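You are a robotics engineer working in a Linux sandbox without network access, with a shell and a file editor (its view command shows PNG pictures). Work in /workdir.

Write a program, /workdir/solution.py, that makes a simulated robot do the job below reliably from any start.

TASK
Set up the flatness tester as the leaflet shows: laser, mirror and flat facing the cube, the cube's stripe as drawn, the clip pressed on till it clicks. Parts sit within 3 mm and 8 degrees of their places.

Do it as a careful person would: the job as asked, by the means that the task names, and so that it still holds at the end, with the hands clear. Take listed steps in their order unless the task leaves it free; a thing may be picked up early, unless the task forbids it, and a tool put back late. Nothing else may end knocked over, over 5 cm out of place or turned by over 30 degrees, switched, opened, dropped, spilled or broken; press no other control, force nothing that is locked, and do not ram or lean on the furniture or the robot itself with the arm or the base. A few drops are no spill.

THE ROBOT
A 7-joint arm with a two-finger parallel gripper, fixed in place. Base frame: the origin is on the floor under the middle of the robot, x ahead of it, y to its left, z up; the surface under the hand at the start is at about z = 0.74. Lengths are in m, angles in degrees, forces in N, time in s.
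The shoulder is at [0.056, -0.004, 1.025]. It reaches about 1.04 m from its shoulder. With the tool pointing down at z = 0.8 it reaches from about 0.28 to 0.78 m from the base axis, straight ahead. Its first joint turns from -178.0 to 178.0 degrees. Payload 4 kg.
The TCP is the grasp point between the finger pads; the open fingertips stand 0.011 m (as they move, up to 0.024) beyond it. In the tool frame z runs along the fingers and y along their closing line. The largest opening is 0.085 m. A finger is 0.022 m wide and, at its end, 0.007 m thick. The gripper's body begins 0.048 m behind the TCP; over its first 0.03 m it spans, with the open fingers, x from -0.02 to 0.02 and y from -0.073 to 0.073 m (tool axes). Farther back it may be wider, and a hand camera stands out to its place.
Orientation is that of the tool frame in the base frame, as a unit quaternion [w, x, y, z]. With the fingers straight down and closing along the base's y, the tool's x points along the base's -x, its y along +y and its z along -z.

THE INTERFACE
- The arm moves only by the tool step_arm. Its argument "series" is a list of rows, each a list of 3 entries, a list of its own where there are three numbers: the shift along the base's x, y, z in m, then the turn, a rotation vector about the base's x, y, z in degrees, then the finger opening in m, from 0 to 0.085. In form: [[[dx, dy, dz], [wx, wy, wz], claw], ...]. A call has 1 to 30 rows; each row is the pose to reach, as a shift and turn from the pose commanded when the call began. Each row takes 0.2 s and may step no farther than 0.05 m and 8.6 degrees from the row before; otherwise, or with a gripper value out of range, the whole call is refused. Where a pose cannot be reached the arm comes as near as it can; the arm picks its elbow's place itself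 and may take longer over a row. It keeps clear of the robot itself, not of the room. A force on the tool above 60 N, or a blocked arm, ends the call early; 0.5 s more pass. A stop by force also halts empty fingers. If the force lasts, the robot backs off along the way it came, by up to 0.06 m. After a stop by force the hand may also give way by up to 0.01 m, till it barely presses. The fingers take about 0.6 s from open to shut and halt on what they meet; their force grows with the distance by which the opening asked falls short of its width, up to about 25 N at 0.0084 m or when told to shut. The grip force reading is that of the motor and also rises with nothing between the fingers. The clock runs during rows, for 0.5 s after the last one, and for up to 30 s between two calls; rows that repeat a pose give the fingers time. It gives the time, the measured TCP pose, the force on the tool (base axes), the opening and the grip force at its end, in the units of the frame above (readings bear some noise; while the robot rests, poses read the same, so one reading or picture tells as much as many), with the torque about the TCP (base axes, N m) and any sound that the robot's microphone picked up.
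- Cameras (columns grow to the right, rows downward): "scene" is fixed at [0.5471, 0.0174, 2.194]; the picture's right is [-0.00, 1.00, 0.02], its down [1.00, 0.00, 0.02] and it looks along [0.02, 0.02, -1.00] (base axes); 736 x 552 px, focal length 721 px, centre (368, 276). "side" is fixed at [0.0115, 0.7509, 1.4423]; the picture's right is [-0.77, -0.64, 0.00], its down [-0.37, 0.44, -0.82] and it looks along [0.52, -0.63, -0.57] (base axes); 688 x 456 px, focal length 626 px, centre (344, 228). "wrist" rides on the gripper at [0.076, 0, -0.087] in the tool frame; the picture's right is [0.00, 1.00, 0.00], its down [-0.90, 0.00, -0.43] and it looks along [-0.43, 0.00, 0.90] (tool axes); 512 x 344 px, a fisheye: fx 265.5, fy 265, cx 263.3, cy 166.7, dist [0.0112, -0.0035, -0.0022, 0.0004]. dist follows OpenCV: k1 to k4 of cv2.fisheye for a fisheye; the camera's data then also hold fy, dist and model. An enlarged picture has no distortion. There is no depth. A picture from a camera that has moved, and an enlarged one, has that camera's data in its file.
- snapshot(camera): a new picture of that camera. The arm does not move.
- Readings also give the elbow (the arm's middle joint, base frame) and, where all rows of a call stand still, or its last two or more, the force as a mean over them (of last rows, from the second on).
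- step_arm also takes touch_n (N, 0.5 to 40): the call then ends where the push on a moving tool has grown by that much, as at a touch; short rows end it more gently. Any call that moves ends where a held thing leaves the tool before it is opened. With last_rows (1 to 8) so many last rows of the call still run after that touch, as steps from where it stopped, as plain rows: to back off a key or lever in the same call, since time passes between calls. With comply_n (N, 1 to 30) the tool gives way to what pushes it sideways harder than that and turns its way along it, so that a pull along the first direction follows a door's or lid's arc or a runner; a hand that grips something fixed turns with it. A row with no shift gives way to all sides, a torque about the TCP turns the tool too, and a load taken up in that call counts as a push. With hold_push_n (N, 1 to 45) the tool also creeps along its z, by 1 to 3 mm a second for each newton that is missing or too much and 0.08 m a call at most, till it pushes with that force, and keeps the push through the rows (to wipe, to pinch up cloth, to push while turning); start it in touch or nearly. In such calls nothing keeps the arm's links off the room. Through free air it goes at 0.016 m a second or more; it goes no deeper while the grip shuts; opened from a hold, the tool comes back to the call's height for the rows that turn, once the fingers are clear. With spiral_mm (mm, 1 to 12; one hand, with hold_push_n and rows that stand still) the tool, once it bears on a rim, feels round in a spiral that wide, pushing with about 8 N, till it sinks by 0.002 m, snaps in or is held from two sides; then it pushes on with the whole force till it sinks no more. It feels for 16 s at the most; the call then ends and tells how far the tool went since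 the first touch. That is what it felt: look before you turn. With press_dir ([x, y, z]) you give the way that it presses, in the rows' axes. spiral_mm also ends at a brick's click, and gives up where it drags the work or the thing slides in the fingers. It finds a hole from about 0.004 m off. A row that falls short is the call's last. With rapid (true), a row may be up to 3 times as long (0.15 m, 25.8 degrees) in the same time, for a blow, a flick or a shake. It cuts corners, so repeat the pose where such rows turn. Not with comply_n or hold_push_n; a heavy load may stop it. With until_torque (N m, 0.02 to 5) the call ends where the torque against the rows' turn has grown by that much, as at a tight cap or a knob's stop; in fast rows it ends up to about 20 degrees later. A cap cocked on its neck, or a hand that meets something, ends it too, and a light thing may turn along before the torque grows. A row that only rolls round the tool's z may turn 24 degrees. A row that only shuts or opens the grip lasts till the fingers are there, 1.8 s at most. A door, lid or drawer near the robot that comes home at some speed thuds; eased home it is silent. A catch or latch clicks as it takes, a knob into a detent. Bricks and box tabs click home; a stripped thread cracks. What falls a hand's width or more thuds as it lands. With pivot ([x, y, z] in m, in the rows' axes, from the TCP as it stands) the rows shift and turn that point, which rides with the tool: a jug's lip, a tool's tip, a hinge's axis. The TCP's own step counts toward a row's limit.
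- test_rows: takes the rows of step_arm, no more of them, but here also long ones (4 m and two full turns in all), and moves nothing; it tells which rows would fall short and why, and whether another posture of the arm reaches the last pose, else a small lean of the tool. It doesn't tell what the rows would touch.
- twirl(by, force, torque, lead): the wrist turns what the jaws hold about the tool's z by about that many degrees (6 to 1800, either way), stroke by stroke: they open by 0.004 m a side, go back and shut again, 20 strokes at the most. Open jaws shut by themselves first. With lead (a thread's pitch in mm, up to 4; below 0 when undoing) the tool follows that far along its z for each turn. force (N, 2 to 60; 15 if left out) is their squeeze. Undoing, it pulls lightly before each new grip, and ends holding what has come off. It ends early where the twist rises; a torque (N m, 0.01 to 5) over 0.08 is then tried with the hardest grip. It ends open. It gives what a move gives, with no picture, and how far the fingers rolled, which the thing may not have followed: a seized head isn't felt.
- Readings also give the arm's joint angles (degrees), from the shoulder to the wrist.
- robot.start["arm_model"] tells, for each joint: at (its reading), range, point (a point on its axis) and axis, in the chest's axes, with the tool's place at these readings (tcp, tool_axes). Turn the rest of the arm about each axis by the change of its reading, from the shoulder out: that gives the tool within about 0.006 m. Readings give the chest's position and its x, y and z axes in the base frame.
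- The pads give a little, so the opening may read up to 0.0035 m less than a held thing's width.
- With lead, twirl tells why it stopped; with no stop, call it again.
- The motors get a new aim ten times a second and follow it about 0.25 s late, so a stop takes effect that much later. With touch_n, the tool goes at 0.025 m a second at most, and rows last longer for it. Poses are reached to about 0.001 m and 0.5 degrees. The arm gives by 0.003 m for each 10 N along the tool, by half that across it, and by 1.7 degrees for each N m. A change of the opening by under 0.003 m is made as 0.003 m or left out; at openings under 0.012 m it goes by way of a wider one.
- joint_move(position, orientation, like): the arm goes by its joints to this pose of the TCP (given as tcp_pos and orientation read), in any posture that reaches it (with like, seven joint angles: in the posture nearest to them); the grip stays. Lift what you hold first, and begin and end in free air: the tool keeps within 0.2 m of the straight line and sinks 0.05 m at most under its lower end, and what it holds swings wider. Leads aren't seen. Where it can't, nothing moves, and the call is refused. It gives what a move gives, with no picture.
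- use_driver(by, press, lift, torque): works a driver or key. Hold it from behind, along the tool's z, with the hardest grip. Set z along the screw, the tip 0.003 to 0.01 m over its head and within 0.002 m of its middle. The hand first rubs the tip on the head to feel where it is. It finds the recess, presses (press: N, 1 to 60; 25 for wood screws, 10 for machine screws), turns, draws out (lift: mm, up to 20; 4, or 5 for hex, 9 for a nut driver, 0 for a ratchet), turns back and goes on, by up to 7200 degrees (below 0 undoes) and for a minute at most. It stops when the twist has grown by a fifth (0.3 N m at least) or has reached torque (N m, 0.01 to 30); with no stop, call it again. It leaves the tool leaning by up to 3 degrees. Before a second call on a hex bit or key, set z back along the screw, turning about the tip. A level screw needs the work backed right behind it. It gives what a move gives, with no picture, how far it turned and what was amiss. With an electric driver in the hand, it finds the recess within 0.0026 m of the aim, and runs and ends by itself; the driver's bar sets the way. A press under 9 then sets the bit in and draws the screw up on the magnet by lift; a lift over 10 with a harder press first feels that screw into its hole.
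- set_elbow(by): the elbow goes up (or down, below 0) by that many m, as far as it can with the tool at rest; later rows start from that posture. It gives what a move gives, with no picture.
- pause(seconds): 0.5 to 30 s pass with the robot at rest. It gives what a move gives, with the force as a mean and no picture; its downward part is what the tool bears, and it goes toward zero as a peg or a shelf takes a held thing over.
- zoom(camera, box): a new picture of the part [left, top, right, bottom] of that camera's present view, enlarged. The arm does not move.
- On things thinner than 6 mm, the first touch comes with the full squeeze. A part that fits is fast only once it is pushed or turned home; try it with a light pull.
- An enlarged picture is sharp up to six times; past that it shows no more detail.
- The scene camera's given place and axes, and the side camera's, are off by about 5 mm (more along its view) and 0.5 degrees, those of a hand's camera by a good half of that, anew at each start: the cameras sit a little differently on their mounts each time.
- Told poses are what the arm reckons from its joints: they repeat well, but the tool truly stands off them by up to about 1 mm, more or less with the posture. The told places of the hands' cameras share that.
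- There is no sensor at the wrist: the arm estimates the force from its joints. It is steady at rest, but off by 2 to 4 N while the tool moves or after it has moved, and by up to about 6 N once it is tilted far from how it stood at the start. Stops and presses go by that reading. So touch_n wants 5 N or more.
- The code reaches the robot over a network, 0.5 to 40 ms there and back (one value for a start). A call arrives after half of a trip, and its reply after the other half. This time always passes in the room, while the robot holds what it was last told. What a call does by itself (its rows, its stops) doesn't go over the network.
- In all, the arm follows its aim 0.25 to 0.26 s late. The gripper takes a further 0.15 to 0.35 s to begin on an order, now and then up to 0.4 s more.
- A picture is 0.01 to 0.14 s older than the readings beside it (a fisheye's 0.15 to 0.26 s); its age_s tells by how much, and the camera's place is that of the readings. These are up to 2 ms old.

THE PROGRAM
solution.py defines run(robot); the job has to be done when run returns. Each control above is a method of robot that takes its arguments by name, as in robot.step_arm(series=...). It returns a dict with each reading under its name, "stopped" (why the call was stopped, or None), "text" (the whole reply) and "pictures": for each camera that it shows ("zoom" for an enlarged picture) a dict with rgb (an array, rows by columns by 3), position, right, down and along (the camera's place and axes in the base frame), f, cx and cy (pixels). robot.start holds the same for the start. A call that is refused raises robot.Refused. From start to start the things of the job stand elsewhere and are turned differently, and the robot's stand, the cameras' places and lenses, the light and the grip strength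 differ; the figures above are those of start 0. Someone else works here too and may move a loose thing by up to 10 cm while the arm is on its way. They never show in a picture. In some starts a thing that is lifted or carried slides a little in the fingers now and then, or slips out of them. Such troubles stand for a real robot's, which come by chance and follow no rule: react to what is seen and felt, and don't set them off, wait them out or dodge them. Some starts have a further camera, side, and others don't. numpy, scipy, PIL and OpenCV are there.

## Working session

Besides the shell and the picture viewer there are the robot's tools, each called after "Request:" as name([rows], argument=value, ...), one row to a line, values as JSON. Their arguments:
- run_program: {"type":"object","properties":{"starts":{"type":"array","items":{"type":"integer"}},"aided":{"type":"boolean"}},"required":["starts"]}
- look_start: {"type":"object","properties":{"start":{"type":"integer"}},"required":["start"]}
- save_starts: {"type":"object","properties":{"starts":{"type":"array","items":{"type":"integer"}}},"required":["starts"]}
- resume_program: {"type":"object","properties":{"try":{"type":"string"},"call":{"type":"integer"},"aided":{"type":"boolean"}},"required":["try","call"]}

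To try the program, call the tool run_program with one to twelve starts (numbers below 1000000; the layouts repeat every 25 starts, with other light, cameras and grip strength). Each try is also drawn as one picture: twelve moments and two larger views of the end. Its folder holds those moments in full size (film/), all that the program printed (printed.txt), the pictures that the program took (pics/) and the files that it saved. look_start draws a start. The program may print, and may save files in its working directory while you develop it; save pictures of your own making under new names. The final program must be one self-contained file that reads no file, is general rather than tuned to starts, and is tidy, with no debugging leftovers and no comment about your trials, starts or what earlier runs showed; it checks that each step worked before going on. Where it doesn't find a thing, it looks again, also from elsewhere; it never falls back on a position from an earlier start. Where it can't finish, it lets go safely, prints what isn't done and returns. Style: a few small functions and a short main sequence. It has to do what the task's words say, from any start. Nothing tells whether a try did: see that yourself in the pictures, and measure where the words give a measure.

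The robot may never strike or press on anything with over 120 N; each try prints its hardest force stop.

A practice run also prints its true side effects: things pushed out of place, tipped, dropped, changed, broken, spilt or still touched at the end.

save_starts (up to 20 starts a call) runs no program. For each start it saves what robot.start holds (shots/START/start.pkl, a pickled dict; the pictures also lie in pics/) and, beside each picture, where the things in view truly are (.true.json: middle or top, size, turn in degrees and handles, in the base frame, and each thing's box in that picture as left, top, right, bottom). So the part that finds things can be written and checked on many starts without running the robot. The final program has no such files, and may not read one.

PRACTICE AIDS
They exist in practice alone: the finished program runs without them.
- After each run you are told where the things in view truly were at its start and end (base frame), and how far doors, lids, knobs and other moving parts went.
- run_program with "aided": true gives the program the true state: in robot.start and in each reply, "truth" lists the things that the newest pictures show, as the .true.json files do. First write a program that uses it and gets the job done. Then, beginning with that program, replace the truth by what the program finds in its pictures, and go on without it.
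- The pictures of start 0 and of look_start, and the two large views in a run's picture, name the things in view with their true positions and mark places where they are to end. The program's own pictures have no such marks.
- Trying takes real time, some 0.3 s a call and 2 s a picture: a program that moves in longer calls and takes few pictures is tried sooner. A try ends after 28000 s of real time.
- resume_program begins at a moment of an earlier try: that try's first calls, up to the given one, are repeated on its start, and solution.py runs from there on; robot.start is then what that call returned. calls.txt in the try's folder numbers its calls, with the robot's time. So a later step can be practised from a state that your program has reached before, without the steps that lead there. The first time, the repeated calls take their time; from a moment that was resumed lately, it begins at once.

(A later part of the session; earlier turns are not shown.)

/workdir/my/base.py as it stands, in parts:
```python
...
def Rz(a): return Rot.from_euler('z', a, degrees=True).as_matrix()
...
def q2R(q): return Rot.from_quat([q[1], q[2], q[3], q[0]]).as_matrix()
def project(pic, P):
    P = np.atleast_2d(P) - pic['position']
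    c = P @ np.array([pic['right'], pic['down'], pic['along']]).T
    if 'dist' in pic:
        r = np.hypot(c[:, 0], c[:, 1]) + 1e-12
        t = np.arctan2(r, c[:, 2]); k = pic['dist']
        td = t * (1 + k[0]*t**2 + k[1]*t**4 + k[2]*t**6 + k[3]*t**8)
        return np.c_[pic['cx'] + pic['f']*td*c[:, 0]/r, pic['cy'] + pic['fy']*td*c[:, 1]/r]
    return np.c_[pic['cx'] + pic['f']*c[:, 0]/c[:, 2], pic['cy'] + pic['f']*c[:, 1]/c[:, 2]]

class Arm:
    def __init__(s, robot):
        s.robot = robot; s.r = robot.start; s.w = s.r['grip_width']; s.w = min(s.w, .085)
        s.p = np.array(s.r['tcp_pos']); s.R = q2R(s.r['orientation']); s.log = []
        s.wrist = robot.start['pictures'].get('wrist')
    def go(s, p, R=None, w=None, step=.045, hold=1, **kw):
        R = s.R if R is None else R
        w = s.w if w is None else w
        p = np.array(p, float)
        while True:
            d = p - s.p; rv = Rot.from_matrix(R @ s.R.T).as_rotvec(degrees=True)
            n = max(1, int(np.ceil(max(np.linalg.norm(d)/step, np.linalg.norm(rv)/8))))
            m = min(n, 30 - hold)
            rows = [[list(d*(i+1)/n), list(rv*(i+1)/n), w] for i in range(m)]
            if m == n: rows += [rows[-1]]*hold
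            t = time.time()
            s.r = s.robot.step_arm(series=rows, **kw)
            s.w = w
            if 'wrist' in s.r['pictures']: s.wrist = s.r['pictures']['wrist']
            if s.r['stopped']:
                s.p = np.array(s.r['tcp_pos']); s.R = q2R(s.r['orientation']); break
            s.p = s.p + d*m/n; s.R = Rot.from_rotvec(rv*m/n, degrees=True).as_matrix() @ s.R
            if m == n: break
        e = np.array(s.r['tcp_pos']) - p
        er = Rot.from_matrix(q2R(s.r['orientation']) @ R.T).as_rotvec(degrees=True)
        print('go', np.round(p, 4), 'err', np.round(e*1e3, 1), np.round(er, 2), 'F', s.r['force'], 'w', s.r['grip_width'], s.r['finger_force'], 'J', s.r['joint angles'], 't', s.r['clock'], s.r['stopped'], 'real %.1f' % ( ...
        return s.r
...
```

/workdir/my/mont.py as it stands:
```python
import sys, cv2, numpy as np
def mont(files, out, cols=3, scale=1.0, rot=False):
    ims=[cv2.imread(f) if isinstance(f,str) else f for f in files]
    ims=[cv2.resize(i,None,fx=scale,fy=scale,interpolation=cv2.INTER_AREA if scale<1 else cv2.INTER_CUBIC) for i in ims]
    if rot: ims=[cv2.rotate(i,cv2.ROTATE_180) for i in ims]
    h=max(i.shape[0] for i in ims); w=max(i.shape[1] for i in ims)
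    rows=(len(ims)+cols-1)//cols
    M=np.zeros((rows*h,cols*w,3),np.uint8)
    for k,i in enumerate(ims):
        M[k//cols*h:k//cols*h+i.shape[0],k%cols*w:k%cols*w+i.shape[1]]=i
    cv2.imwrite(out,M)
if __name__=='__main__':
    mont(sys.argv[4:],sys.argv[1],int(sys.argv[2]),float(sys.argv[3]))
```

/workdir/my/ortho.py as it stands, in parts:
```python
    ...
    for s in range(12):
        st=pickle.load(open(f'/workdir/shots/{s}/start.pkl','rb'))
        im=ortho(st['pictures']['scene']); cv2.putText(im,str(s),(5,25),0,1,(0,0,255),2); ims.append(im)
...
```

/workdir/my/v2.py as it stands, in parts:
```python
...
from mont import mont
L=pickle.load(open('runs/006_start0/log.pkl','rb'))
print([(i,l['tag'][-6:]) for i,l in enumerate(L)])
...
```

View /workdir/my/m1.png

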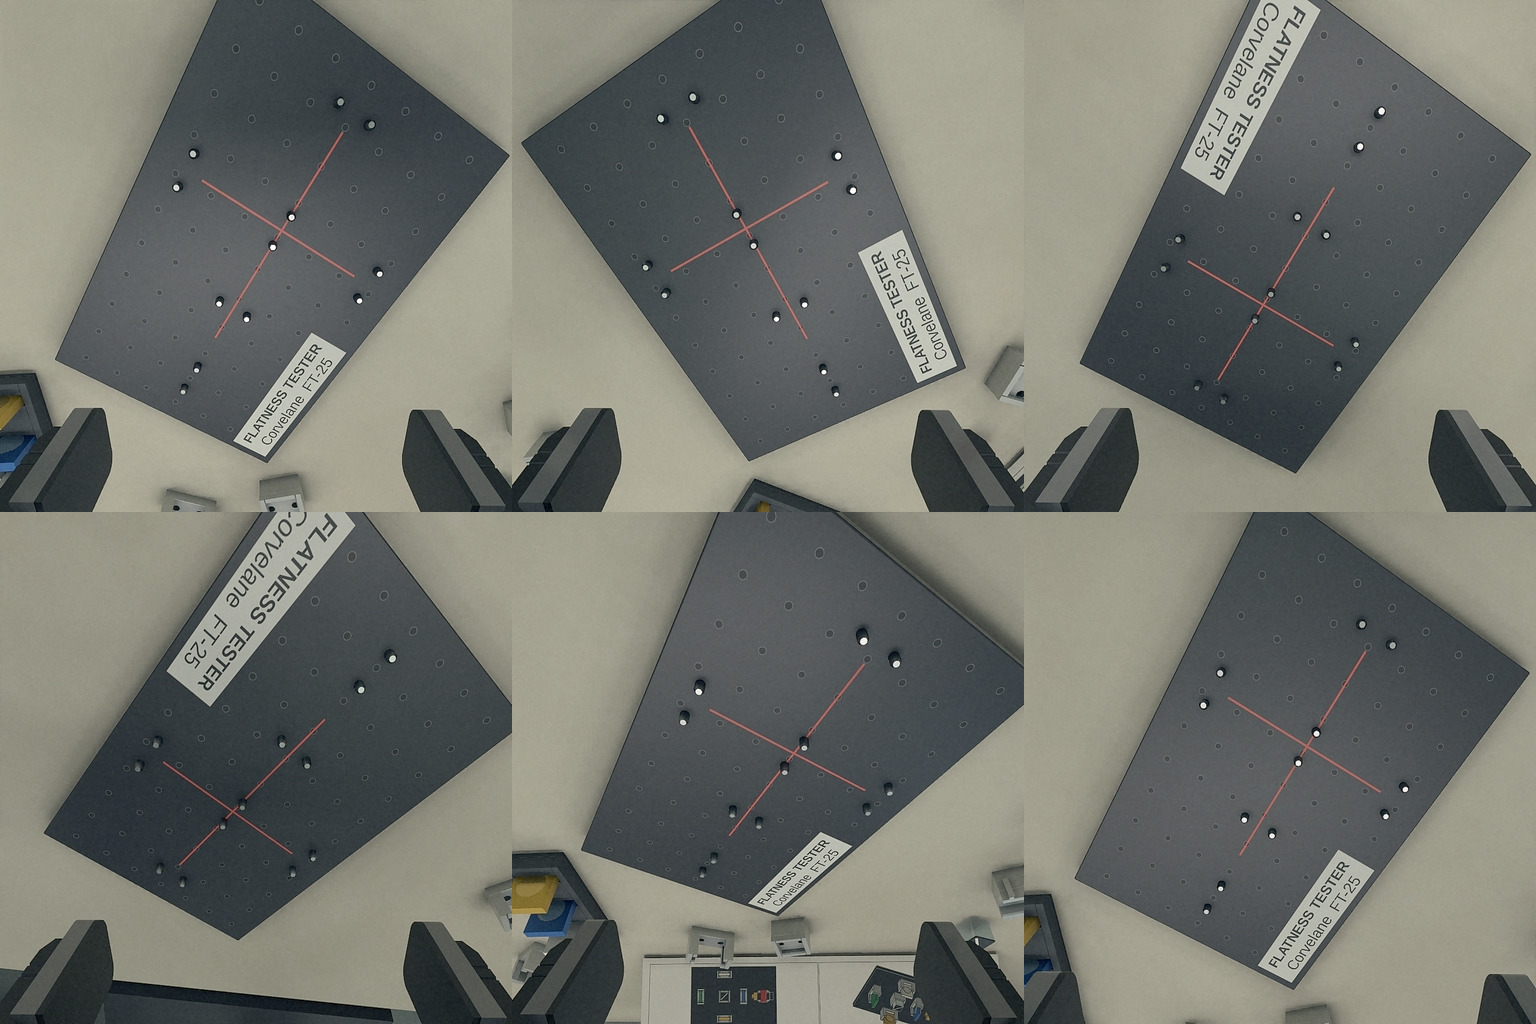

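View /workdir/my/m2.png

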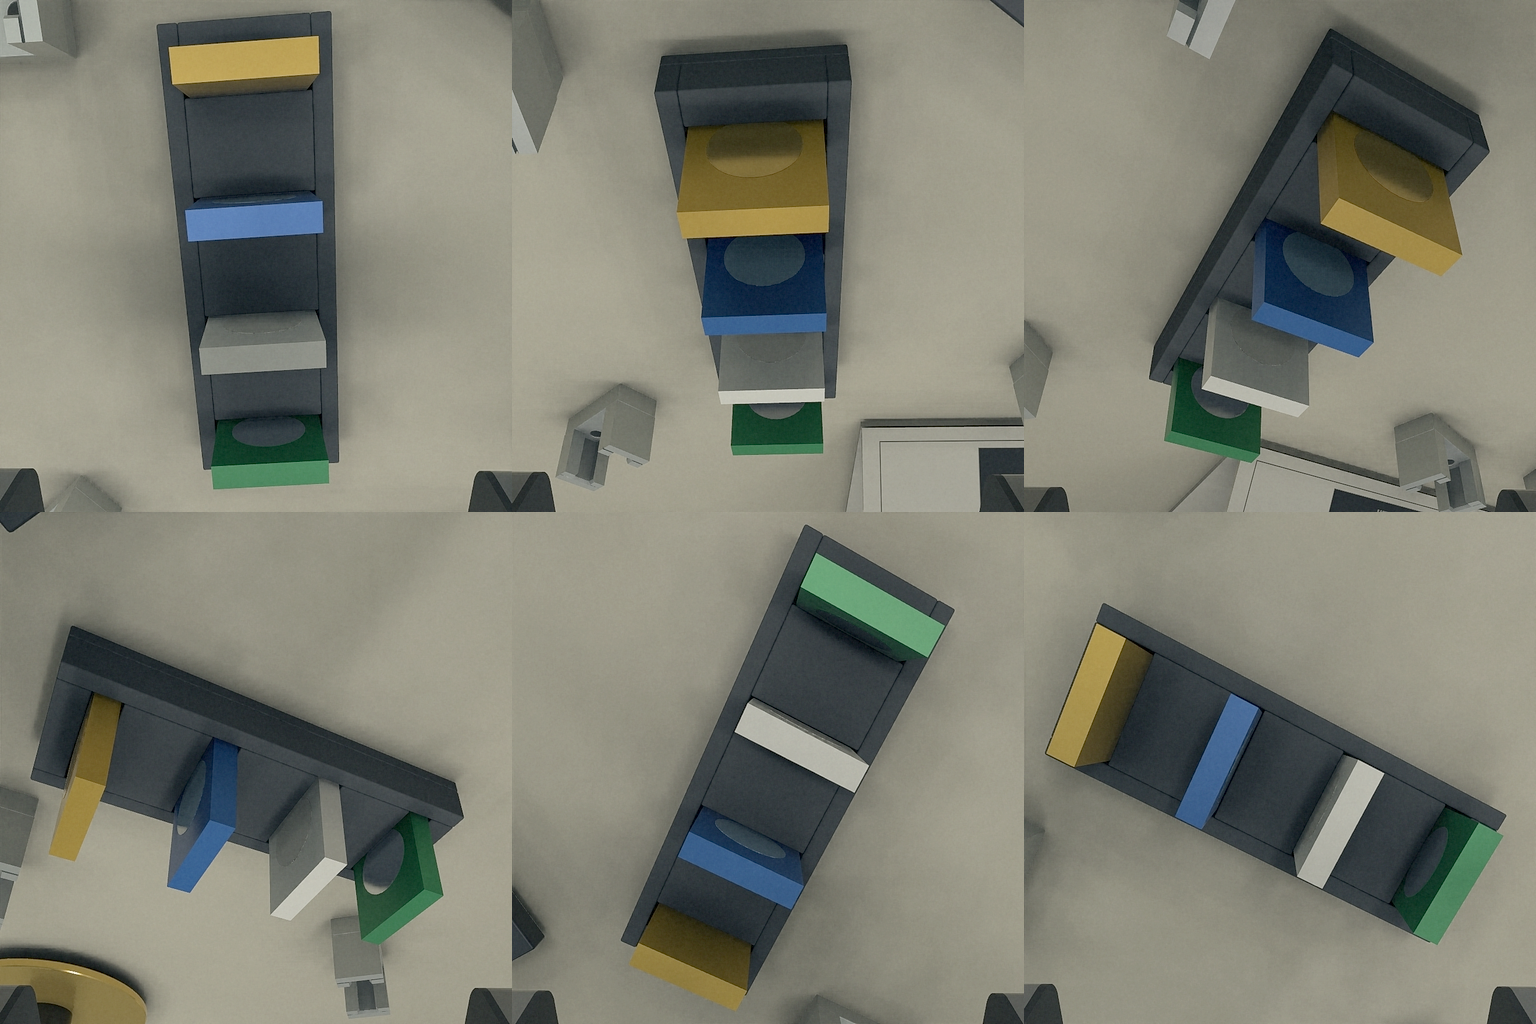

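```bash
cd /workdir; cat > my/v3.py <<'EOF'
import sys; sys.path.insert(0,'/workdir/my')
from base import *
from mont import mont
from scipy.optimize import least_squares
for s in range(12):
    st=pickle.load(open(f'/workdir/shots/{s}/start.pkl','rb')); w=st['pictures']['wrist']; R=q2R(st['orientation'])
    print(s, np.round(R.T@(w['position']-st['tcp_pos']),4), np.round(R.T@w['along'],4), np.round(R.T@w['right'],4), w['f'],w['cx'],w['cy'],w['rgb'].shape, st['pictures']['scene']['rgb'].shape, st['joint angles'])
L=[l for l in pickle.load(open('runs/006_start0/log.pkl','rb')) if l['tag']=='board']
def rect(pic,z,res=.0003):
    xs=np.arange(-.15,.15,res); ys=np.arange(.105,-.105,-res)
    X,Y=np.meshgrid(xs,ys)
    P=np.c_[X.ravel(),Y.ravel(),np.full(X.size,z)]@Rz(149).T+[.466,.089,0]
    uv=project(pic,P).astype(np.float32)
    return cv2.remap(pic['rgb'][:,:,::-1].copy(),uv[:,0].reshape(X.shape)-.5,uv[:,1].reshape(X.shape)-.5,cv2.INTER_CUBIC)
im=rect(L[10]['pic'],.752)
for x in range(-140,141,20):
    cv2.line(im,(int((x+150)/.3),0),(int((x+150)/.3),8),(0,0,255)); cv2.putText(im,str(x),(int((x+150)/.3)-12,22),0,.4,(0,0,255))
for y in range(-100,101,20):
    cv2.line(im,(0,int((105-y)/.3)),(8,int((105-y)/.3)),(0,0,255)); cv2.putText(im,str(y),(9,int((105-y)/.3)+4),0,.4,(0,0,255))
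cv2.imwrite('my/m1.png',im)
EOF
python3 my/v3.py
```

```text
0 [ 0.0781 -0.0007 -0.087 ] [-4.309e-01  4.000e-04  9.024e-01] [-6.e-04  1.e+00 -8.e-04] 265.5 263.3 166.7 (344, 512, 3) (552, 736, 3) [-43.1, 37.7, -90.9, 83.7, 37.8, 95.5, 136.3]
1 [ 0.0749 -0.0004 -0.0871] [-0.4309 -0.0013  0.9024] [-9.0e-04  1.0e+00  1.1e-03] 265.5 263.3 166.7 (344, 512, 3) (552, 736, 3) [-11.5, 28.1, 29.9, 80.7, -14.1, 74.9, -137.9]
2 [ 0.0747 -0.     -0.0866] [-0.4294 -0.      0.9032] [6.e-04 1.e+00 4.e-04] 265.5 263.3 166.7 (344, 512, 3) (552, 736, 3) [-43.6, 41.6, -94.1, 86.7, 41.7, 95.2, 132.6]
3 [ 0.0748  0.0011 -0.0871] [-4.299e-01 -1.000e-04  9.030e-01] [1.7e-03 1.0e+00 9.0e-04] 265.5 263.3 166.7 (344, 512, 3) (552, 736, 3) [120.3, -44.5, 81.3, 93.0, 44.0, 93.8, 141.3]
4 [ 0.0758  0.002  -0.0873] [-4.301e-01 -2.000e-04  9.027e-01] [-1.3e-03  1.0e+00 -4.0e-04] 265.5 263.3 166.7 (344, 512, 3) (552, 736, 3) [17.2, 28.6, -21.8, 79.2, 10.7, 74.2, 140.4]
5 [ 0.078  -0.0006 -0.087 ] [-4.312e-01  1.000e-04  9.023e-01] [1.4e-03 1.0e+00 6.0e-04] 265.5 263.3 166.7 (344, 512, 3) (552, 736, 3) [-4.6, 26.7, 34.3, 74.1, -14.8, 83.7, -142.3]
6 [ 0.0756 -0.0015 -0.0874] [-4.307e-01 -3.000e-04  9.025e-01] [-5.e-04  1.e+00 -0.e+00] 265.5 263.3 166.7 (344, 512, 3) (552, 736, 3) [-53.0, 18.3, -0.1, 95.0, -0.1, 66.7, -127.0]
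7 [ 0.075   0.0008 -0.087 ] [-4.290e-01  6.000e-04  9.033e-01] [-0.001   1.     -0.0011] 265.5 263.3 166.7 (344, 512, 3) (552, 736, 3) [-7.3, 28.6, 36.3, 79.5, -16.9, 77.3, -136.0]
8 [ 0.0749  0.001  -0.087 ] [-0.4316  0.0012  0.9021] [-6.0e-04  1.0e+00 -1.7e-03] 265.5 263.3 166.7 (344, 512, 3) (552, 736, 3) [42.6, 10.5, -4.5, 93.6, 0.8, 75.9, 132.9]
9 [ 0.0777 -0.001  -0.0867] [-4.305e-01 -9.000e-04  9.027e-01] [-2.3e-03  1.0e+00 -2.0e-04] 265.5 263.3 166.7 (344, 512, 3) (552, 736, 3) [-43.5, 41.4, -93.9, 86.6, 41.4, 95.1, 132.8]
10 [ 0.0774 -0.0011 -0.087 ] [-4.304e-01  8.000e-04  9.027e-01] [ 4.e-04  1.e+00 -8.e-04] 265.5 263.3 166.7 (344, 512, 3) (552, 736, 3) [-36.8, 34.6, -59.8, 84.7, 30.1, 78.0, 155.1]
11 [ 0.078   0.0009 -0.0869] [-4.299e-01 -4.000e-04  9.029e-01] [-2.e-04  1.e+00  3.e-04] 265.5 263.3 166.7 (344, 512, 3) (552, 736, 3) [-21.7, 23.8, -61.9, 88.4, 21.1, 80.6, 138.3]
```

View /workdir/my/m1.png

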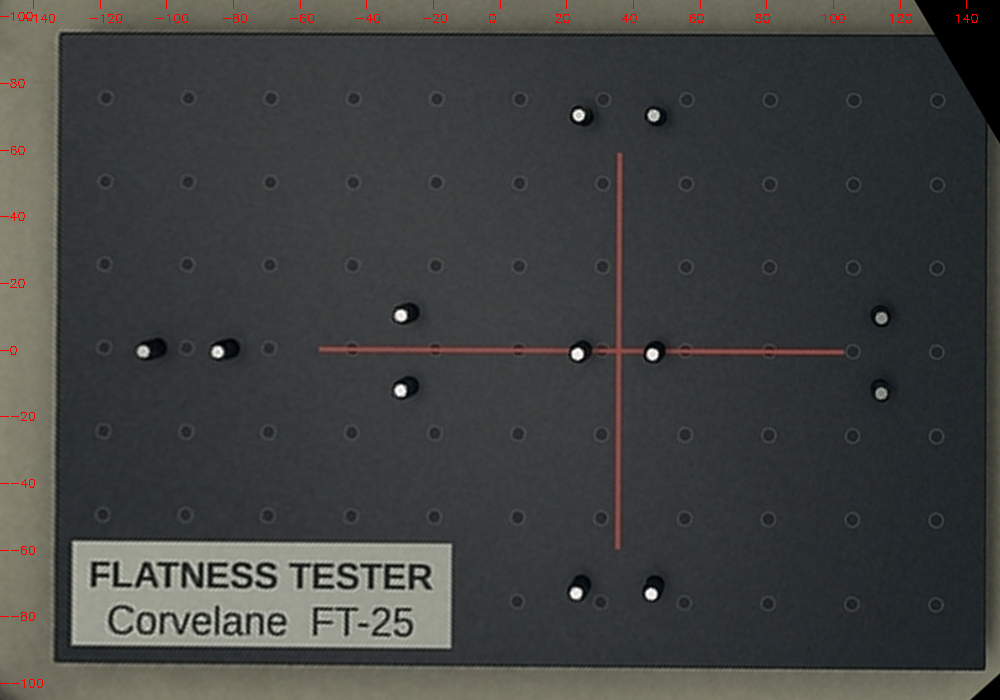

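```bash
cd /workdir; cat > my/geo.py <<'EOF'
import itertools, pickle, sys, cv2, numpy as np
from scipy.spatial import ConvexHull
from scipy.spatial.transform import Rotation as Rot
from scipy.optimize import least_squares
sys.path.insert(0,'/workdir/my')
from base import project, q2R, Rz
from mont import mont
def unit(v): return v/np.maximum(np.linalg.norm(v,axis=-1,keepdims=True),1e-12)
def pose(p=(0,0,0), rv=(0,0,0)):
    T=np.eye(4); T[:3,:3]=Rot.from_rotvec(rv,degrees=True).as_matrix(); T[:3,3]=p; return T
def app(T,P): return P@T[:3,:3].T+T[:3,3]
def box(x,y,z): return np.array(list(itertools.product(x,y,z)),float)
def ring(c,r,axis=2,n=24):
    a=np.arange(n)*2*np.pi/n
    return np.roll(np.c_[r*np.cos(a),r*np.sin(a),0*a],axis-2,axis=1)+c
def mir(solids,*axes):
    for a in axes:
        m=np.ones(3); m[a]=-1
        solids=solids+[s*m for s in solids]
    return solids
class Shape:
    """fn(params)-> solids, marks[(loop,normal)] in mm"""
    def __init__(s,fn,par,step=1.):
        s.fn=fn; s.par=dict(par)
        solids,marks=fn(**par)
        s.planes=[]; E=[]; off=0
        for v in solids:
            h=ConvexHull(v); s.planes.append(np.unique(np.round(h.equations,5),axis=0))
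            for f,nb in enumerate(h.neighbors):
                for k,g in enumerate(nb):
                    if g>f and h.equations[f,:3]@h.equations[g,:3]<.9995:
                        i,j=np.delete(h.simplices[f],k); E.append((i+off,j+off,h.equations[f,:3],h.equations[g,:3],0))
            off+=len(v)
        for loop,n in marks:
            for k in range(len(loop)): E.append((off+k,off+(k+1)%len(loop),np.array(n,float),np.array(n,float),1))
            off+=len(loop)
        V=s.verts(par); S=[]
        for i,j,a,b,m in E:
            L=np.linalg.norm(V[i]-V[j]); n=max(1,int(round(L/step)))
            if L<.95 and not m and a@b<.9 and n==1 and L<.5: continue
            for k in range(n): S.append((i,j,(k+.5)/n,m,*a,*b))
        S=np.array(S); I,J,F=S[:,0].astype(int),S[:,1].astype(int),S[:,2:3]
        P=V[I]*(1-F)+V[J]*F; t=unit(V[J]-V[I]); n1,n2=S[:,4:7],S[:,7:10]
        b=np.cross(t,n1); ang=np.radians(np.arange(12)*30+15)
        ins=np.array([s.inside(P+.12*(np.cos(a)*n1+np.sin(a)*b)) for a in ang]).T
        cnt=ins.sum(1); changes=(ins!=np.roll(ins,1,1)).sum(1)
        smooth=(np.sum(n1*n2,1)>.85)&(S[:,3]==0)
        keep=(cnt<12)&(smooth|(S[:,3]==1)|(cnt!=6)|(changes!=2))
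        s.I,s.J,s.F,s.n1,s.n2,s.smooth=I[keep],J[keep],F[keep],n1[keep],n2[keep],smooth[keep]
        s.mark=S[keep,3]==1
        s.P,s.t=s.points(par)
    def verts(s,par):
        solids,marks=s.fn(**par); return np.vstack(solids+[m[0] for m in marks])
    def points(s,par):
        V=s.verts(par); return (V[s.I]*(1-s.F)+V[s.J]*s.F)/1000, unit(V[s.J]-V[s.I])
    def inside(s,P):
        return np.any([(P@e[:,:3].T+e[:,3]).max(1)<0 for e in s.planes],0)
    def hidden(s,P,eye):
        out=np.zeros(len(P),bool)
        for e in s.planes:
            a=P@e[:,:3].T+e[:,3]+.05; b=e[:,:3]@eye+e[:,3]+.05
            with np.errstate(all='ignore'): t=a/(a-b)
            lo=np.where(a>0,np.where(b<0,t,2),0).max(1); hi=np.where((a<=0)&(b>0),t,1).min(1)
            out|=lo<hi
        return out
    def visible(s,T,eye):
        e=app(np.linalg.inv(T),eye)*1000; P=s.P*1000; d=unit(e-P)
        f1=np.sum(d*s.n1,1)>0; f2=np.sum(d*s.n2,1)>0
        ok=np.where(s.smooth,f1!=f2,f1|f2)
        ok[ok]=~s.hidden(P[ok],e)
        return ok
def camT(pic):
    T=np.eye(4); T[:3,:3]=Rot.from_matrix(np.array([pic['right'],pic['down'],pic['along']]).T).as_matrix(); T[:3,3]=pic['position']; return T
def proj(pic,C,P):
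    c=app(np.linalg.inv(C),P); return c[:,:2]/c[:,2:]*pic['f']+[pic['cx']-.5,pic['cy']-.5]
def grads(pic,sig=.8):
    if 'g' not in pic:
        im=cv2.GaussianBlur(np.sqrt(pic['rgb'].astype(np.float32)+6),(0,0),sig)
        pic['g']=(cv2.Scharr(im,-1,1,0)/32,cv2.Scharr(im,-1,0,1)/32)
    return pic['g']
def measure(pic,C,T,sh,reach):
    v=np.flatnonzero(sh.visible(T,C[:3,3]))
    uv=proj(pic,C,app(T,sh.P[v])); d=proj(pic,C,app(T,sh.P[v]+sh.t[v]*1e-4))-uv; t=unit(d); n=t[:,::-1]*[1,-1]
    s=np.arange(-reach,reach+.1,.5); gx,gy=grads(pic); X=Y=0
    for k in (-1.5,0,1.5):
        q=(uv[:,None]+s[:,None]*n[:,None]+k*t[:,None]).astype(np.float32)
        X=X+cv2.remap(gx,q,None,cv2.INTER_LINEAR)/3; Y=Y+cv2.remap(gy,q,None,cv2.INTER_LINEAR)/3
    gn=np.linalg.norm(X*n[:,:1,None]+Y*n[:,1:,None],axis=2); gt=np.linalg.norm(X*t[:,:1,None]+Y*t[:,1:,None],axis=2)
    pk=(gn[:,1:-1]>gn[:,:-2])&(gn[:,1:-1]>=gn[:,2:])&(gn[:,1:-1]>2.5*gt[:,1:-1])&(gn[:,1:-1]>.06)
    sc=pk*np.minimum(gn[:,1:-1],.4)**.5/(1+(s[1:-1]/(.5*reach))**2)
    k=sc.argmax(1)+1; r=np.arange(len(v)); ok=sc.max(1)>0
    a,b,c=gn[r,k-1],gn[r,k],gn[r,k+1]
    o=s[k]+.25*(a-c)/np.minimum(a-2*b+c,-1e-9)
    return v[ok],(uv+n*o[:,None])[ok],n[ok],v,uv
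def draw(pic,C,T,sh,scale=2,crop=None):
    im=np.clip((pic['rgb'][:,:,::-1]/255.)**.7*255,0,255).astype(np.uint8)
    im=cv2.resize(im,None,fx=scale,fy=scale,interpolation=cv2.INTER_CUBIC)
    v=sh.visible(T,C[:3,3]); uv=(proj(pic,C,app(T,sh.P[v]))+.5)*scale-.5
    for u in uv: cv2.circle(im,(int(u[0]*16),int(u[1]*16)),14,(0,0,255) if crop is None else crop,-1,cv2.LINE_AA,4)
    return im
EOF
cat > my/cal1.py <<'EOF'
from geo import *
def board(L,W,H,ph,pr,xc,xl,xs,xm,yf,hp,lx0,lx1,ly0,ly1,rx0,rx1,ry,rw):
    pins=[(xc-hp,0),(xc+hp,0),(xl,-hp),(xl,hp),(xs-hp,0),(xs+hp,0),(xm,-hp),(xm,hp),(xs-hp,yf),(xs+hp,yf),(xs-hp,-yf),(xs+hp,-yf)]
    up=(0,0,1)
    def rect(x0,x1,y0,y1): return (np.array([[x0,y0,H],[x1,y0,H],[x1,y1,H],[x0,y1,H]]),up)
    marks=[(ring((x,y,ph),pr,n=10),up) for x,y in pins]+[rect(lx0,lx1,ly0,ly1),rect(rx0,rx1,-rw,rw),rect(xs-rw,xs+rw,-ry,ry)]
    return [box((-L,L),(-W,W),(0,H))],marks
par=dict(L=140,W=95,H=12,ph=22,pr=2,xc=-96,xl=-32,xs=30,xm=106,yf=70,hp=11,lx0=-134.5,lx1=-20.5,ly0=-89.5,ly1=-57.5,rx0=-60,rx1=97,ry=59.5,rw=.8)
L=[l for l in pickle.load(open('/workdir/runs/006_start0/log.pkl','rb')) if l['tag']=='board']
T=pose((.466,.089,.74),(0,0,149)); sh=Shape(board,par,3)
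# per view fit
Cs=[]
for l in L:
    pic=l['pic']; C=camT(pic)
    for reach in (20,12,8,5,3,3):
        v,q,n,_,_=measure(pic,C,T,sh,reach); P=app(T,sh.P[v])
        x=least_squares(lambda x:np.sum((proj(pic,C@pose(x[:3]/1000,x[3:]),P)-q)*n,1),np.zeros(6),loss='cauchy',f_scale=reach/4).x
        C=C@pose(x[:3]/1000,x[3:])
    Cs.append(C)
keys=[k for k in par if k not in('L','H')]
for it in range(3):
    M=[measure(l['pic'],C,T,sh,3) for l,C in zip(L,Cs)]
    def res(x):
        p=dict(par); p.update(zip(keys,x)); P=app(T,sh.points(p)[0]); y=x[len(keys):].reshape(-1,6)
        return np.concatenate([np.sum((proj(l['pic'],C@pose(d[:3]/1000,d[3:]),P[m[0]])-m[1])*m[2],1) for l,C,m,d in zip(L,Cs,M,y)])
    s=least_squares(res,np.r_[[par[k] for k in keys],np.zeros(6*len(L))],loss='cauchy',f_scale=.4,max_nfev=15)
    par.update(zip(keys,s.x)); Cs=[C@pose(d[:3]/1000,d[3:]) for C,d in zip(Cs,s.x[len(keys):].reshape(-1,6))]
    sh=Shape(board,par,3); print({k:round(float(v),2) for k,v in par.items()},np.median(abs(s.fun)))
mont([draw(L[i]['pic'],Cs[i],T,sh,1.5) for i in (0,4,8,11)],'/workdir/my/m1.png',2)
def res(x,w=150):
    D=pose(x[:3]/1000,x[3:6]); B=pose(x[6:9]/1000+T[:3,3],x[9:12])@pose(-T[:3,3]); out=[]
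    for l,C in zip(L,Cs):
        A=camT(l['pic'])@D; Q=B@C
        out.append(np.r_[(A[:3,3]-Q[:3,3])*1000,Rot.from_matrix(A[:3,:3]@Q[:3,:3].T).as_rotvec()*w])
    return np.array(out)
x=least_squares(lambda x:res(x).ravel(),np.zeros(12)).x
print(np.round(x,2)); print(np.round(res(x,57.3),2))
D=pose(x[:3]/1000,x[3:6]); l=L[0]; A=camT(l['pic'])@D; R=q2R(l['q']); print('cam in tool',R.T@(A[:3,3]-l['tcp']),R.T@A[:3,:3])
pickle.dump(D,open('/workdir/my/D0.pkl','wb'))
EOF
cd my && time python3 cal1.py
```

```text
{'L': 140.0, 'W': 95.03, 'H': 12.0, 'ph': 19.93, 'pr': 1.65, 'xc': -98.24, 'xl': -33.08, 'xs': 30.0, 'xm': 106.24, 'yf': 70.21, 'hp': 11.04, 'lx0': -134.62, 'lx1': -19.95, 'ly0': -89.49, 'ly1': -58.13, 'rx0': -60.43, 'rx1': 97.36, 'ry': 59.41, 'rw': 0.86} 0.12763275394518014
{'L': 140.0, 'W': 95.05, 'H': 12.0, 'ph': 19.75, 'pr': 1.63, 'xc': -98.38, 'xl': -33.17, 'xs': 30.01, 'xm': 105.1, 'yf': 70.25, 'hp': 11.03, 'lx0': -134.58, 'lx1': -19.93, 'ly0': -89.51, 'ly1': -58.16, 'rx0': -60.39, 'rx1': 97.44, 'ry': 59.42, 'rw': 0.86} 0.12427744558491134
{'L': 140.0, 'W': 95.02, 'H': 12.0, 'ph': 19.77, 'pr': 1.63, 'xc': -98.27, 'xl': -33.08, 'xs': 30.06, 'xm': 105.11, 'yf': 70.23, 'hp': 11.03, 'lx0': -134.52, 'lx1': -19.87, 'ly0': -89.49, 'ly1': -58.15, 'rx0': -60.34, 'rx1': 97.46, 'ry': 59.4, 'rw': 0.86} 0.121561240870011
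[ 0.05  2.32 -4.2  -0.39 -0.41 -0.32 -1.57 -1.07  5.42  0.09 -0.03 -0.15]
[[ 0.59  0.57  0.48 -0.06  0.06  0.02]
 [-0.02  0.19  0.29 -0.   -0.01 -0.04]
 [ 0.07 -0.42  0.28  0.12 -0.03  0.05]
 [ 0.02 -0.03 -0.07  0.04  0.02  0.03]
 [ 0.22  0.06 -0.01  0.02  0.02  0.07]
 [ 0.42  0.75  0.51 -0.08 -0.04  0.01]
 [-0.03 -0.62 -0.05  0.15 -0.07 -0.05]
 [-0.05 -0.21 -0.13  0.26  0.03 -0.09]
 [-0.49 -0.58 -0.48  0.09 -0.08  0.  ]
 [-0.43  0.16  0.34 -0.05 -0.24 -0.03]
 [ 1.41  0.85  0.88 -0.04  0.28  0.02]
 [-1.72 -0.72 -2.04  0.21 -0.55  0.01]]
cam in tool [ 0.07721202 -0.00077832 -0.09219607] [[ 0.00148404 -0.89966686 -0.43657454]
 [ 0.99996661  0.00484358 -0.0065822 ]
 [ 0.00803638 -0.4365502   0.89964401]]
real	0m8.523s
user	0m14.379s
sys	0m0.218s
```

View /workdir/my/m1.png

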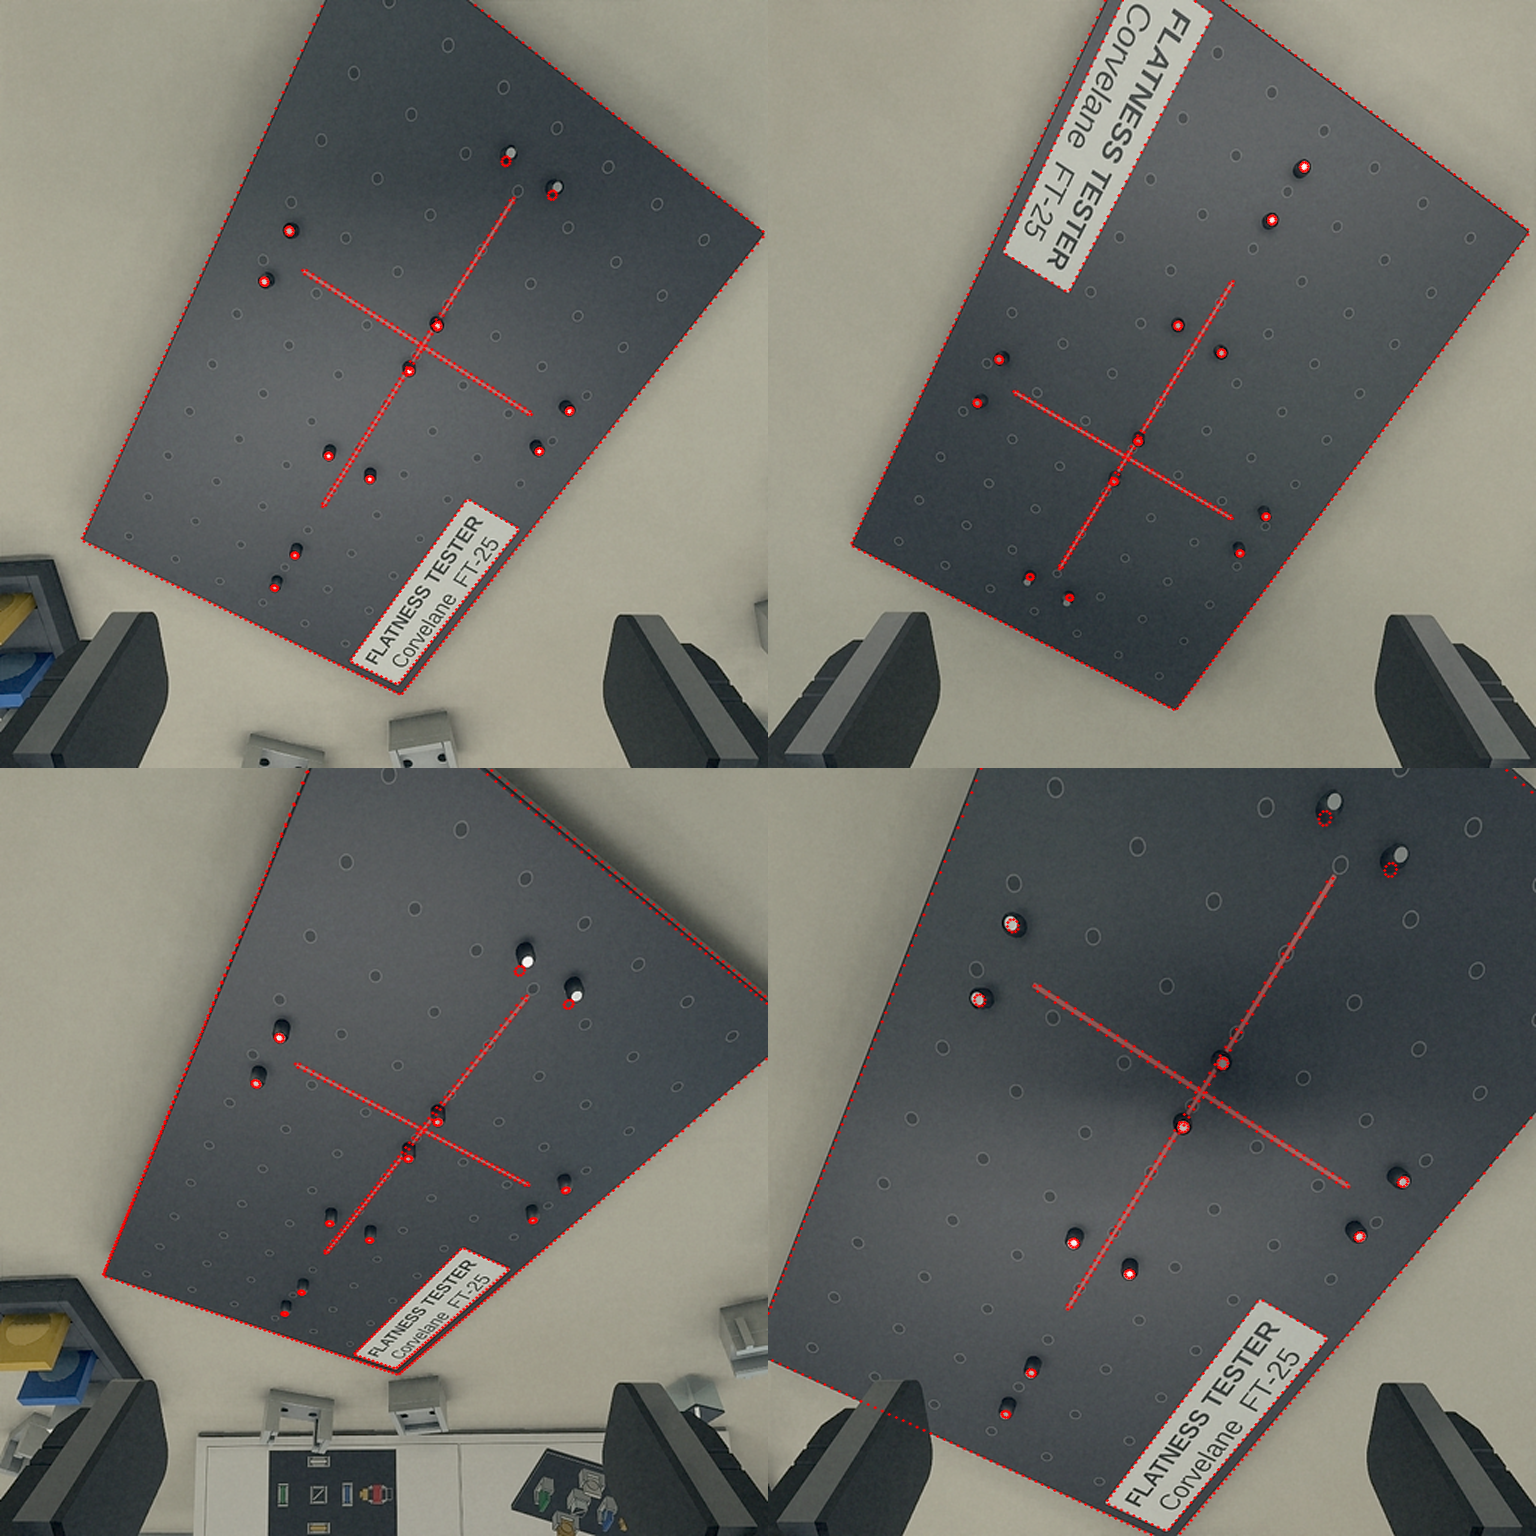

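```bash
cd /workdir/my; python3 - <<'EOF'
s=open('geo.py').read()
s=s.replace("im=cv2.GaussianBlur(np.sqrt(pic['rgb'].astype(np.float32)+6),(0,0),sig)\n        pic['g']=(cv2.Scharr(im,-1,1,0)/32,cv2.Scharr(im,-1,0,1)/32)",
"im=cv2.GaussianBlur(pic['rgb'].astype(np.float32),(0,0),sig); k=64*np.sqrt(cv2.GaussianBlur(im.mean(2),(0,0),8)+6)[...,None]\n        pic['g']=(cv2.Scharr(im,-1,1,0)/k,cv2.Scharr(im,-1,0,1)/k)")
open('geo.py','w').write(s)
s=open('cal1.py').read()
s=s.replace("H=12,ph=22,pr=2,xc=-96,xl=-32,xs=30,xm=106","H=16,ph=24,pr=1.7,xc=-98,xl=-33,xs=30,xm=108").replace("not in('L','H')","not in('xc','xm','H')").replace("lx1=-20.5","lx1=-20").replace("ly1=-57.5","ly1=-58").replace("(20,12,8,5,3,3)","(20,16,12,8,6,5,4,3,3)")
open('cal1.py','w').write(s)
EOF
python3 cal1.py
```

```text
{'L': 139.56, 'W': 94.7, 'H': 16.0, 'ph': 23.75, 'pr': 1.64, 'xc': -98.0, 'xl': -33.01, 'xs': 29.94, 'xm': 108.0, 'yf': 70.02, 'hp': 11.0, 'lx0': -134.14, 'lx1': -19.84, 'ly0': -89.26, 'ly1': -57.99, 'rx0': -60.14, 'rx1': 97.13, 'ry': 59.18, 'rw': 0.86} 0.1180784026635777
{'L': 139.56, 'W': 94.69, 'H': 16.0, 'ph': 23.74, 'pr': 1.64, 'xc': -98.0, 'xl': -33.01, 'xs': 29.94, 'xm': 108.0, 'yf': 70.02, 'hp': 11.0, 'lx0': -134.13, 'lx1': -19.83, 'ly0': -89.25, 'ly1': -57.99, 'rx0': -60.14, 'rx1': 97.14, 'ry': 59.18, 'rw': 0.86} 0.11584290095871946
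{'L': 139.56, 'W': 94.69, 'H': 16.0, 'ph': 23.74, 'pr': 1.64, 'xc': -98.0, 'xl': -33.01, 'xs': 29.94, 'xm': 108.0, 'yf': 70.02, 'hp': 11.0, 'lx0': -134.13, 'lx1': -19.83, 'ly0': -89.25, 'ly1': -57.99, 'rx0': -60.14, 'rx1': 97.13, 'ry': 59.18, 'rw': 0.86} 0.1161061652774747
[-0.02  2.04 -3.34 -0.43 -0.4  -0.32 -1.69 -1.08  1.57  0.06 -0.01 -0.15]
[[ 0.33  0.35  0.24 -0.01 -0.02  0.02]
 [-0.13  0.    0.07  0.05 -0.06 -0.04]
 [-0.13 -0.47  0.11  0.12 -0.1   0.05]
 [-0.1  -0.01 -0.18  0.03 -0.02  0.03]
 [ 0.22 -0.02 -0.1   0.04  0.02  0.07]
 [ 0.47  0.6   0.37 -0.04 -0.04  0.01]
 [ 0.06 -0.59 -0.13  0.13 -0.07 -0.05]
 [-0.19 -0.17 -0.49  0.21 -0.02 -0.08]
 [-0.46 -0.28 -0.18  0.07 -0.06  0.  ]
 [-0.61  0.02  0.09 -0.01 -0.31 -0.03]
 [ 1.    0.58  0.89  0.    0.19  0.02]
 [-0.45 -0.02 -0.68 -0.   -0.15 -0.  ]]
cam in tool [ 0.07709694 -0.00084533 -0.09129481] [[ 0.00153999 -0.89937517 -0.43717494]
 [ 0.99996852  0.00478809 -0.00632779]
 [ 0.0077843  -0.43715143  0.89935423]]
```

```bash
cd /workdir/my; cat > parts.py <<'EOF'
from geo import *
UP=(0,0,1)
def prism(poly,span,axis):
    """poly in the two other axes (cyclic order after axis), extruded along axis"""
    return np.array([np.roll([s,a,b],axis) for a,b in poly for s in span],float)
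def holder(L,W,H,B,wi,ri,sy,cx,cz,r,hp,c2):
    base=box((-L,L),(-W,W),(0,B))
    wall=prism([(B,wi),(B,L),(H,L),(H,wi+cx),(H-cz,wi)],(-W,W),1)
    rib=prism([(sy,B),(W,B),(W,H),(sy+c2,H),(sy,H-cz)],(ri,wi),0)
    return [base]+mir([wall],0)+mir([rib],0,1),[(ring((s*hp,0,B),r,n=20),UP) for s in (-1,1)]
def seat(L,W,H,B,xi,yi,cx,cz,r,hp):
    base=box((-L,L),(-W,W),(0,B))
    wx=prism([(B,xi),(B,L),(H,L),(H,xi+cx),(H-cz,xi)],(-W,W),1)
    wy=prism([(yi,B),(W,B),(W,H),(yi+cx,H),(yi,H-cz)],(-xi,xi),0)
    return [base]+mir([wx],0)+mir([wy],1),[(ring((s*hp,0,B),r,n=20),UP) for s in (-1,1)]
def cradle(L,W,H,B,yi,cx,cz,r,hp,r0,r1,ry,rz,rH):
    base=box((-L,L),(-W,W),(0,B))
    wy=prism([(yi,B),(W,B),(W,H),(yi+cx,H),(yi,H-cz)],(-L,L),0)
    rib=box((r0,r1),(W,ry),(rz,rH))
    return [base]+mir([wy],1)+mir([rib],0,1),[(ring((s*hp,0,B),r,n=20),UP) for s in (-1,1)]
def cube(L,H,t,sl,sw):
    s=np.array([[sl,sw,H],[-sl,sw,H],[-sl,-sw,H],[sl,-sw,H]])@Rz(45).T
    return [box((-L,L),(-L,L),(0,H))],[(s,UP)]
def laser(a0,a1,b0,b1,W,r,nr,n1):
    cyl=lambda x0,x1,r:np.vstack([ring((x,0,W),r,0,20) for x in (x0,x1)])
    return [box((a0,a1),(-W,W),(0,2*W)),box((b0,b1),(-W,W),(0,2*W)),cyl(a1,b0,r),cyl(b1,n1,nr)],[]
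def clip(L,W,H,t,sh,si,li,c,cz):
    top=box((-L,L),(-W,W),(H-t,H)); s=box((-L,L),(si,W),(sh,H-t))
    leg=prism([(W,0),(W,sh),(li,sh),(li,cz),(li+c,0)],(-L,L),0)
    return [top]+mir([s,leg],1),[]
G={'slotted holder':(holder,dict(L=24,W=11,H=34,B=12,wi=18.5,ri=14.5,sy=4.5,cx=1,cz=2,r=3.4,hp=11,c2=1)),
'cube seat':(seat,dict(L=18,W=18,H=25.5,B=14,xi=13,yi=13,cx=1,cz=2,r=3.4,hp=11)),
'laser cradle':(cradle,dict(L=19,W=15.5,H=32,B=14,yi=10.5,cx=.8,cz=2,r=3.4,hp=11,r0=9.5,r1=13.5,ry=19,rz=14,rH=32)),
'splitter cube':(cube,dict(L=12.5,H=25,t=1,sl=16,sw=1.2)),
'laser':(laser,dict(a0=-35.5,a1=-23.5,b0=18.5,b1=30.5,W=12,r=10,nr=5,n1=35.5)),
'laser clip':(clip,dict(L=9,W=19.5,H=28,t=4.5,sh=12.5,si=10.5,li=16,c=1,cz=1.5))}
TR={'slotted holder':((.395,-.151),130),'cube seat':((.681,.112),-77),'laser cradle':((.589,.315),-68),'splitter cube':((.673,.305),-22),'laser':((.652,.48),48),'laser clip':((.515,.318),153)}
if __name__=='__main__':
    D=pickle.load(open('D0.pkl','rb')); LL=pickle.load(open('/workdir/runs/006_start0/log.pkl','rb'))
    name=sys.argv[1]; fn,par=G[name]; fixed=sys.argv[2].split(',')
    for kv in sys.argv[3:]: k,v=kv.split('='); par[k]=float(v)
    L=[l for l in LL if l['tag']==name]
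    (x,y),yaw=TR[name]; T=pose((x-.0015,y-.001,.7412),(0,0,yaw))
    if name=='laser clip': T=T@pose((0,0,.009))@pose((0,0,0),(0,90*par.pop('sg',1),0))@pose((0,0,-.014))
    sh=Shape(fn,par,.8); C0=[camT(l['pic'])@D for l in L]
    L,C0=zip(*[(l,C) for l,C in zip(L,C0) if abs(proj(l['pic'],C,T[None,:3,3])-256).max()<260])
    dT=lambda d:pose(d[:3]/1000,d[3:])
    for reach in (24,16,12):
        M=[measure(l['pic'],C,T,sh,reach) for l,C in zip(L,C0)]
        s=least_squares(lambda d:np.concatenate([np.sum((proj(l['pic'],C,app(T@dT(d),sh.P[m[0]]))-m[1])*m[2],1) for l,C,m in zip(L,C0,M)]),np.zeros(6),loss='cauchy',f_scale=reach/4)
        T=T@dT(s.x)
    keys=[k for k in par if k not in fixed]; y=np.zeros((len(L),6))
    for reach in (14,12,10,8,6,5,4,3,3):
        M=[measure(l['pic'],C,T@dT(d),sh,reach) for l,C,d in zip(L,C0,y)]; p0=np.array([par[k] for k in keys],float)
        def res(x):
            p=dict(par); p.update(zip(keys,x)); P=sh.points(p)[0]; y=x[len(keys):].reshape(-1,6)
            return np.concatenate([np.sum((proj(l['pic'],C,app(T@dT(d),P[m[0]]))-m[1])*m[2],1) for l,C,m,d in zip(L,C0,M,y)]+[((y-y.mean(0))*[1,1,1,3,3,3]).ravel(),x[:len(keys)]-p0])
        s=least_squares(res,np.r_[p0,y.ravel()],loss='cauchy',f_scale=reach/6,max_nfev=10)
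        par.update(zip(keys,s.x)); y=s.x[len(keys):].reshape(-1,6); sh=Shape(fn,par,.8)
    print(name,{k:round(float(v),2) for k,v in par.items()},'res',np.median(abs(s.fun)).round(3),[round(len(m[0])/len(m[3]),2) for m in M]); print(np.round(y-y.mean(0),2).tolist(), np.round((T@dT(y.mean(0)))[:3,3],4))
    ims=[]
    for l,C,d in zip(L,C0,y):
        im=draw(l['pic'],C,T@dT(d),sh,1.4); u=(proj(l['pic'],C,app(T@dT(d),sh.P)).mean(0)*1.4).astype(int); im=cv2.copyMakeBorder(im,260,260,260,260,0); ims.append(im[u[1]:u[1]+520,u[0]:u[0]+520])
    mont(ims[:6],'m_%s.png'%name.split()[-1],3)
EOF
python3 parts.py 'slotted holder' L & python3 parts.py 'cube seat' hp; wait; python3 parts.py 'laser cradle' hp
```

```text
cube seat {'L': 18.19, 'W': 18.17, 'H': 25.33, 'B': 14.73, 'xi': 13.0, 'yi': 12.98, 'cx': 0.99, 'cz': 1.58, 'r': 2.93, 'hp': 11.0} res 0.128 [0.88, 0.91, 0.91, 0.89, 0.9, 0.9]
[[0.1, 0.17, -0.14, 0.31, 0.27, -0.0], [0.31, 0.19, 0.04, 0.22, -0.29, 0.01], [-0.94, 0.73, -0.42, 0.18, -0.19, -0.12], [0.96, -0.31, -0.23, 0.15, -0.36, 0.16], [-0.47, -0.3, 0.25, -0.23, 0.06, 0.04], [0.04, -0.49, 0.51, -0.63, 0.51, -0.08]] [0.6794 0.1116 0.7398]
slotted holder {'L': 24.0, 'W': 11.02, 'H': 33.73, 'B': 9.94, 'wi': 18.41, 'ri': 14.44, 'sy': 4.36, 'cx': 0.93, 'cz': 1.57, 'r': 3.62, 'hp': 10.9, 'c2': 1.02} res 0.18 [0.88, 0.93, 0.93, 0.92, 0.94, 0.91, 0.78]
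[[-0.25, -0.14, 0.45, -0.04, 0.07, 0.02], [1.12, 0.78, 0.26, -0.24, 0.17, -0.07], [-0.64, 0.89, 0.22, 0.53, -0.0, 0.05], [-0.26, 0.16, -0.31, -0.2, 0.22, -0.01], [0.3, -0.96, -0.58, -0.4, -0.16, 0.09], [-0.28, -0.5, -0.39, 0.32, -0.37, -0.03], [0.01, -0.23, 0.35, 0.03, 0.08, -0.05]] [ 0.3937 -0.1513  0.7415]
laser cradle {'L': 18.89, 'W': 15.9, 'H': 31.41, 'B': 14.48, 'yi': 10.28, 'cx': 1.01, 'cz': 1.51, 'r': 3.15, 'hp': 11.0, 'r0': 9.39, 'r1': 13.93, 'ry': 18.89, 'rz': 11.43, 'rH': 31.43} res 0.155 [0.85, 0.89, 0.83, 0.83, 0.84, 0.78]
[[1.18, 0.67, 0.36, 0.19, 0.07, -0.07], [-0.36, -1.17, -0.46, 0.03, -0.13, -0.02], [1.06, -0.73, -0.25, 0.05, 0.16, -0.03], [-2.11, -0.04, 0.18, -0.0, 0.57, 0.13], [-0.3, 0.86, 0.02, -0.36, 0.01, 0.04], [0.52, 0.41, 0.14, 0.09, -0.69, -0.05]] [0.5874 0.3142 0.7429]
```

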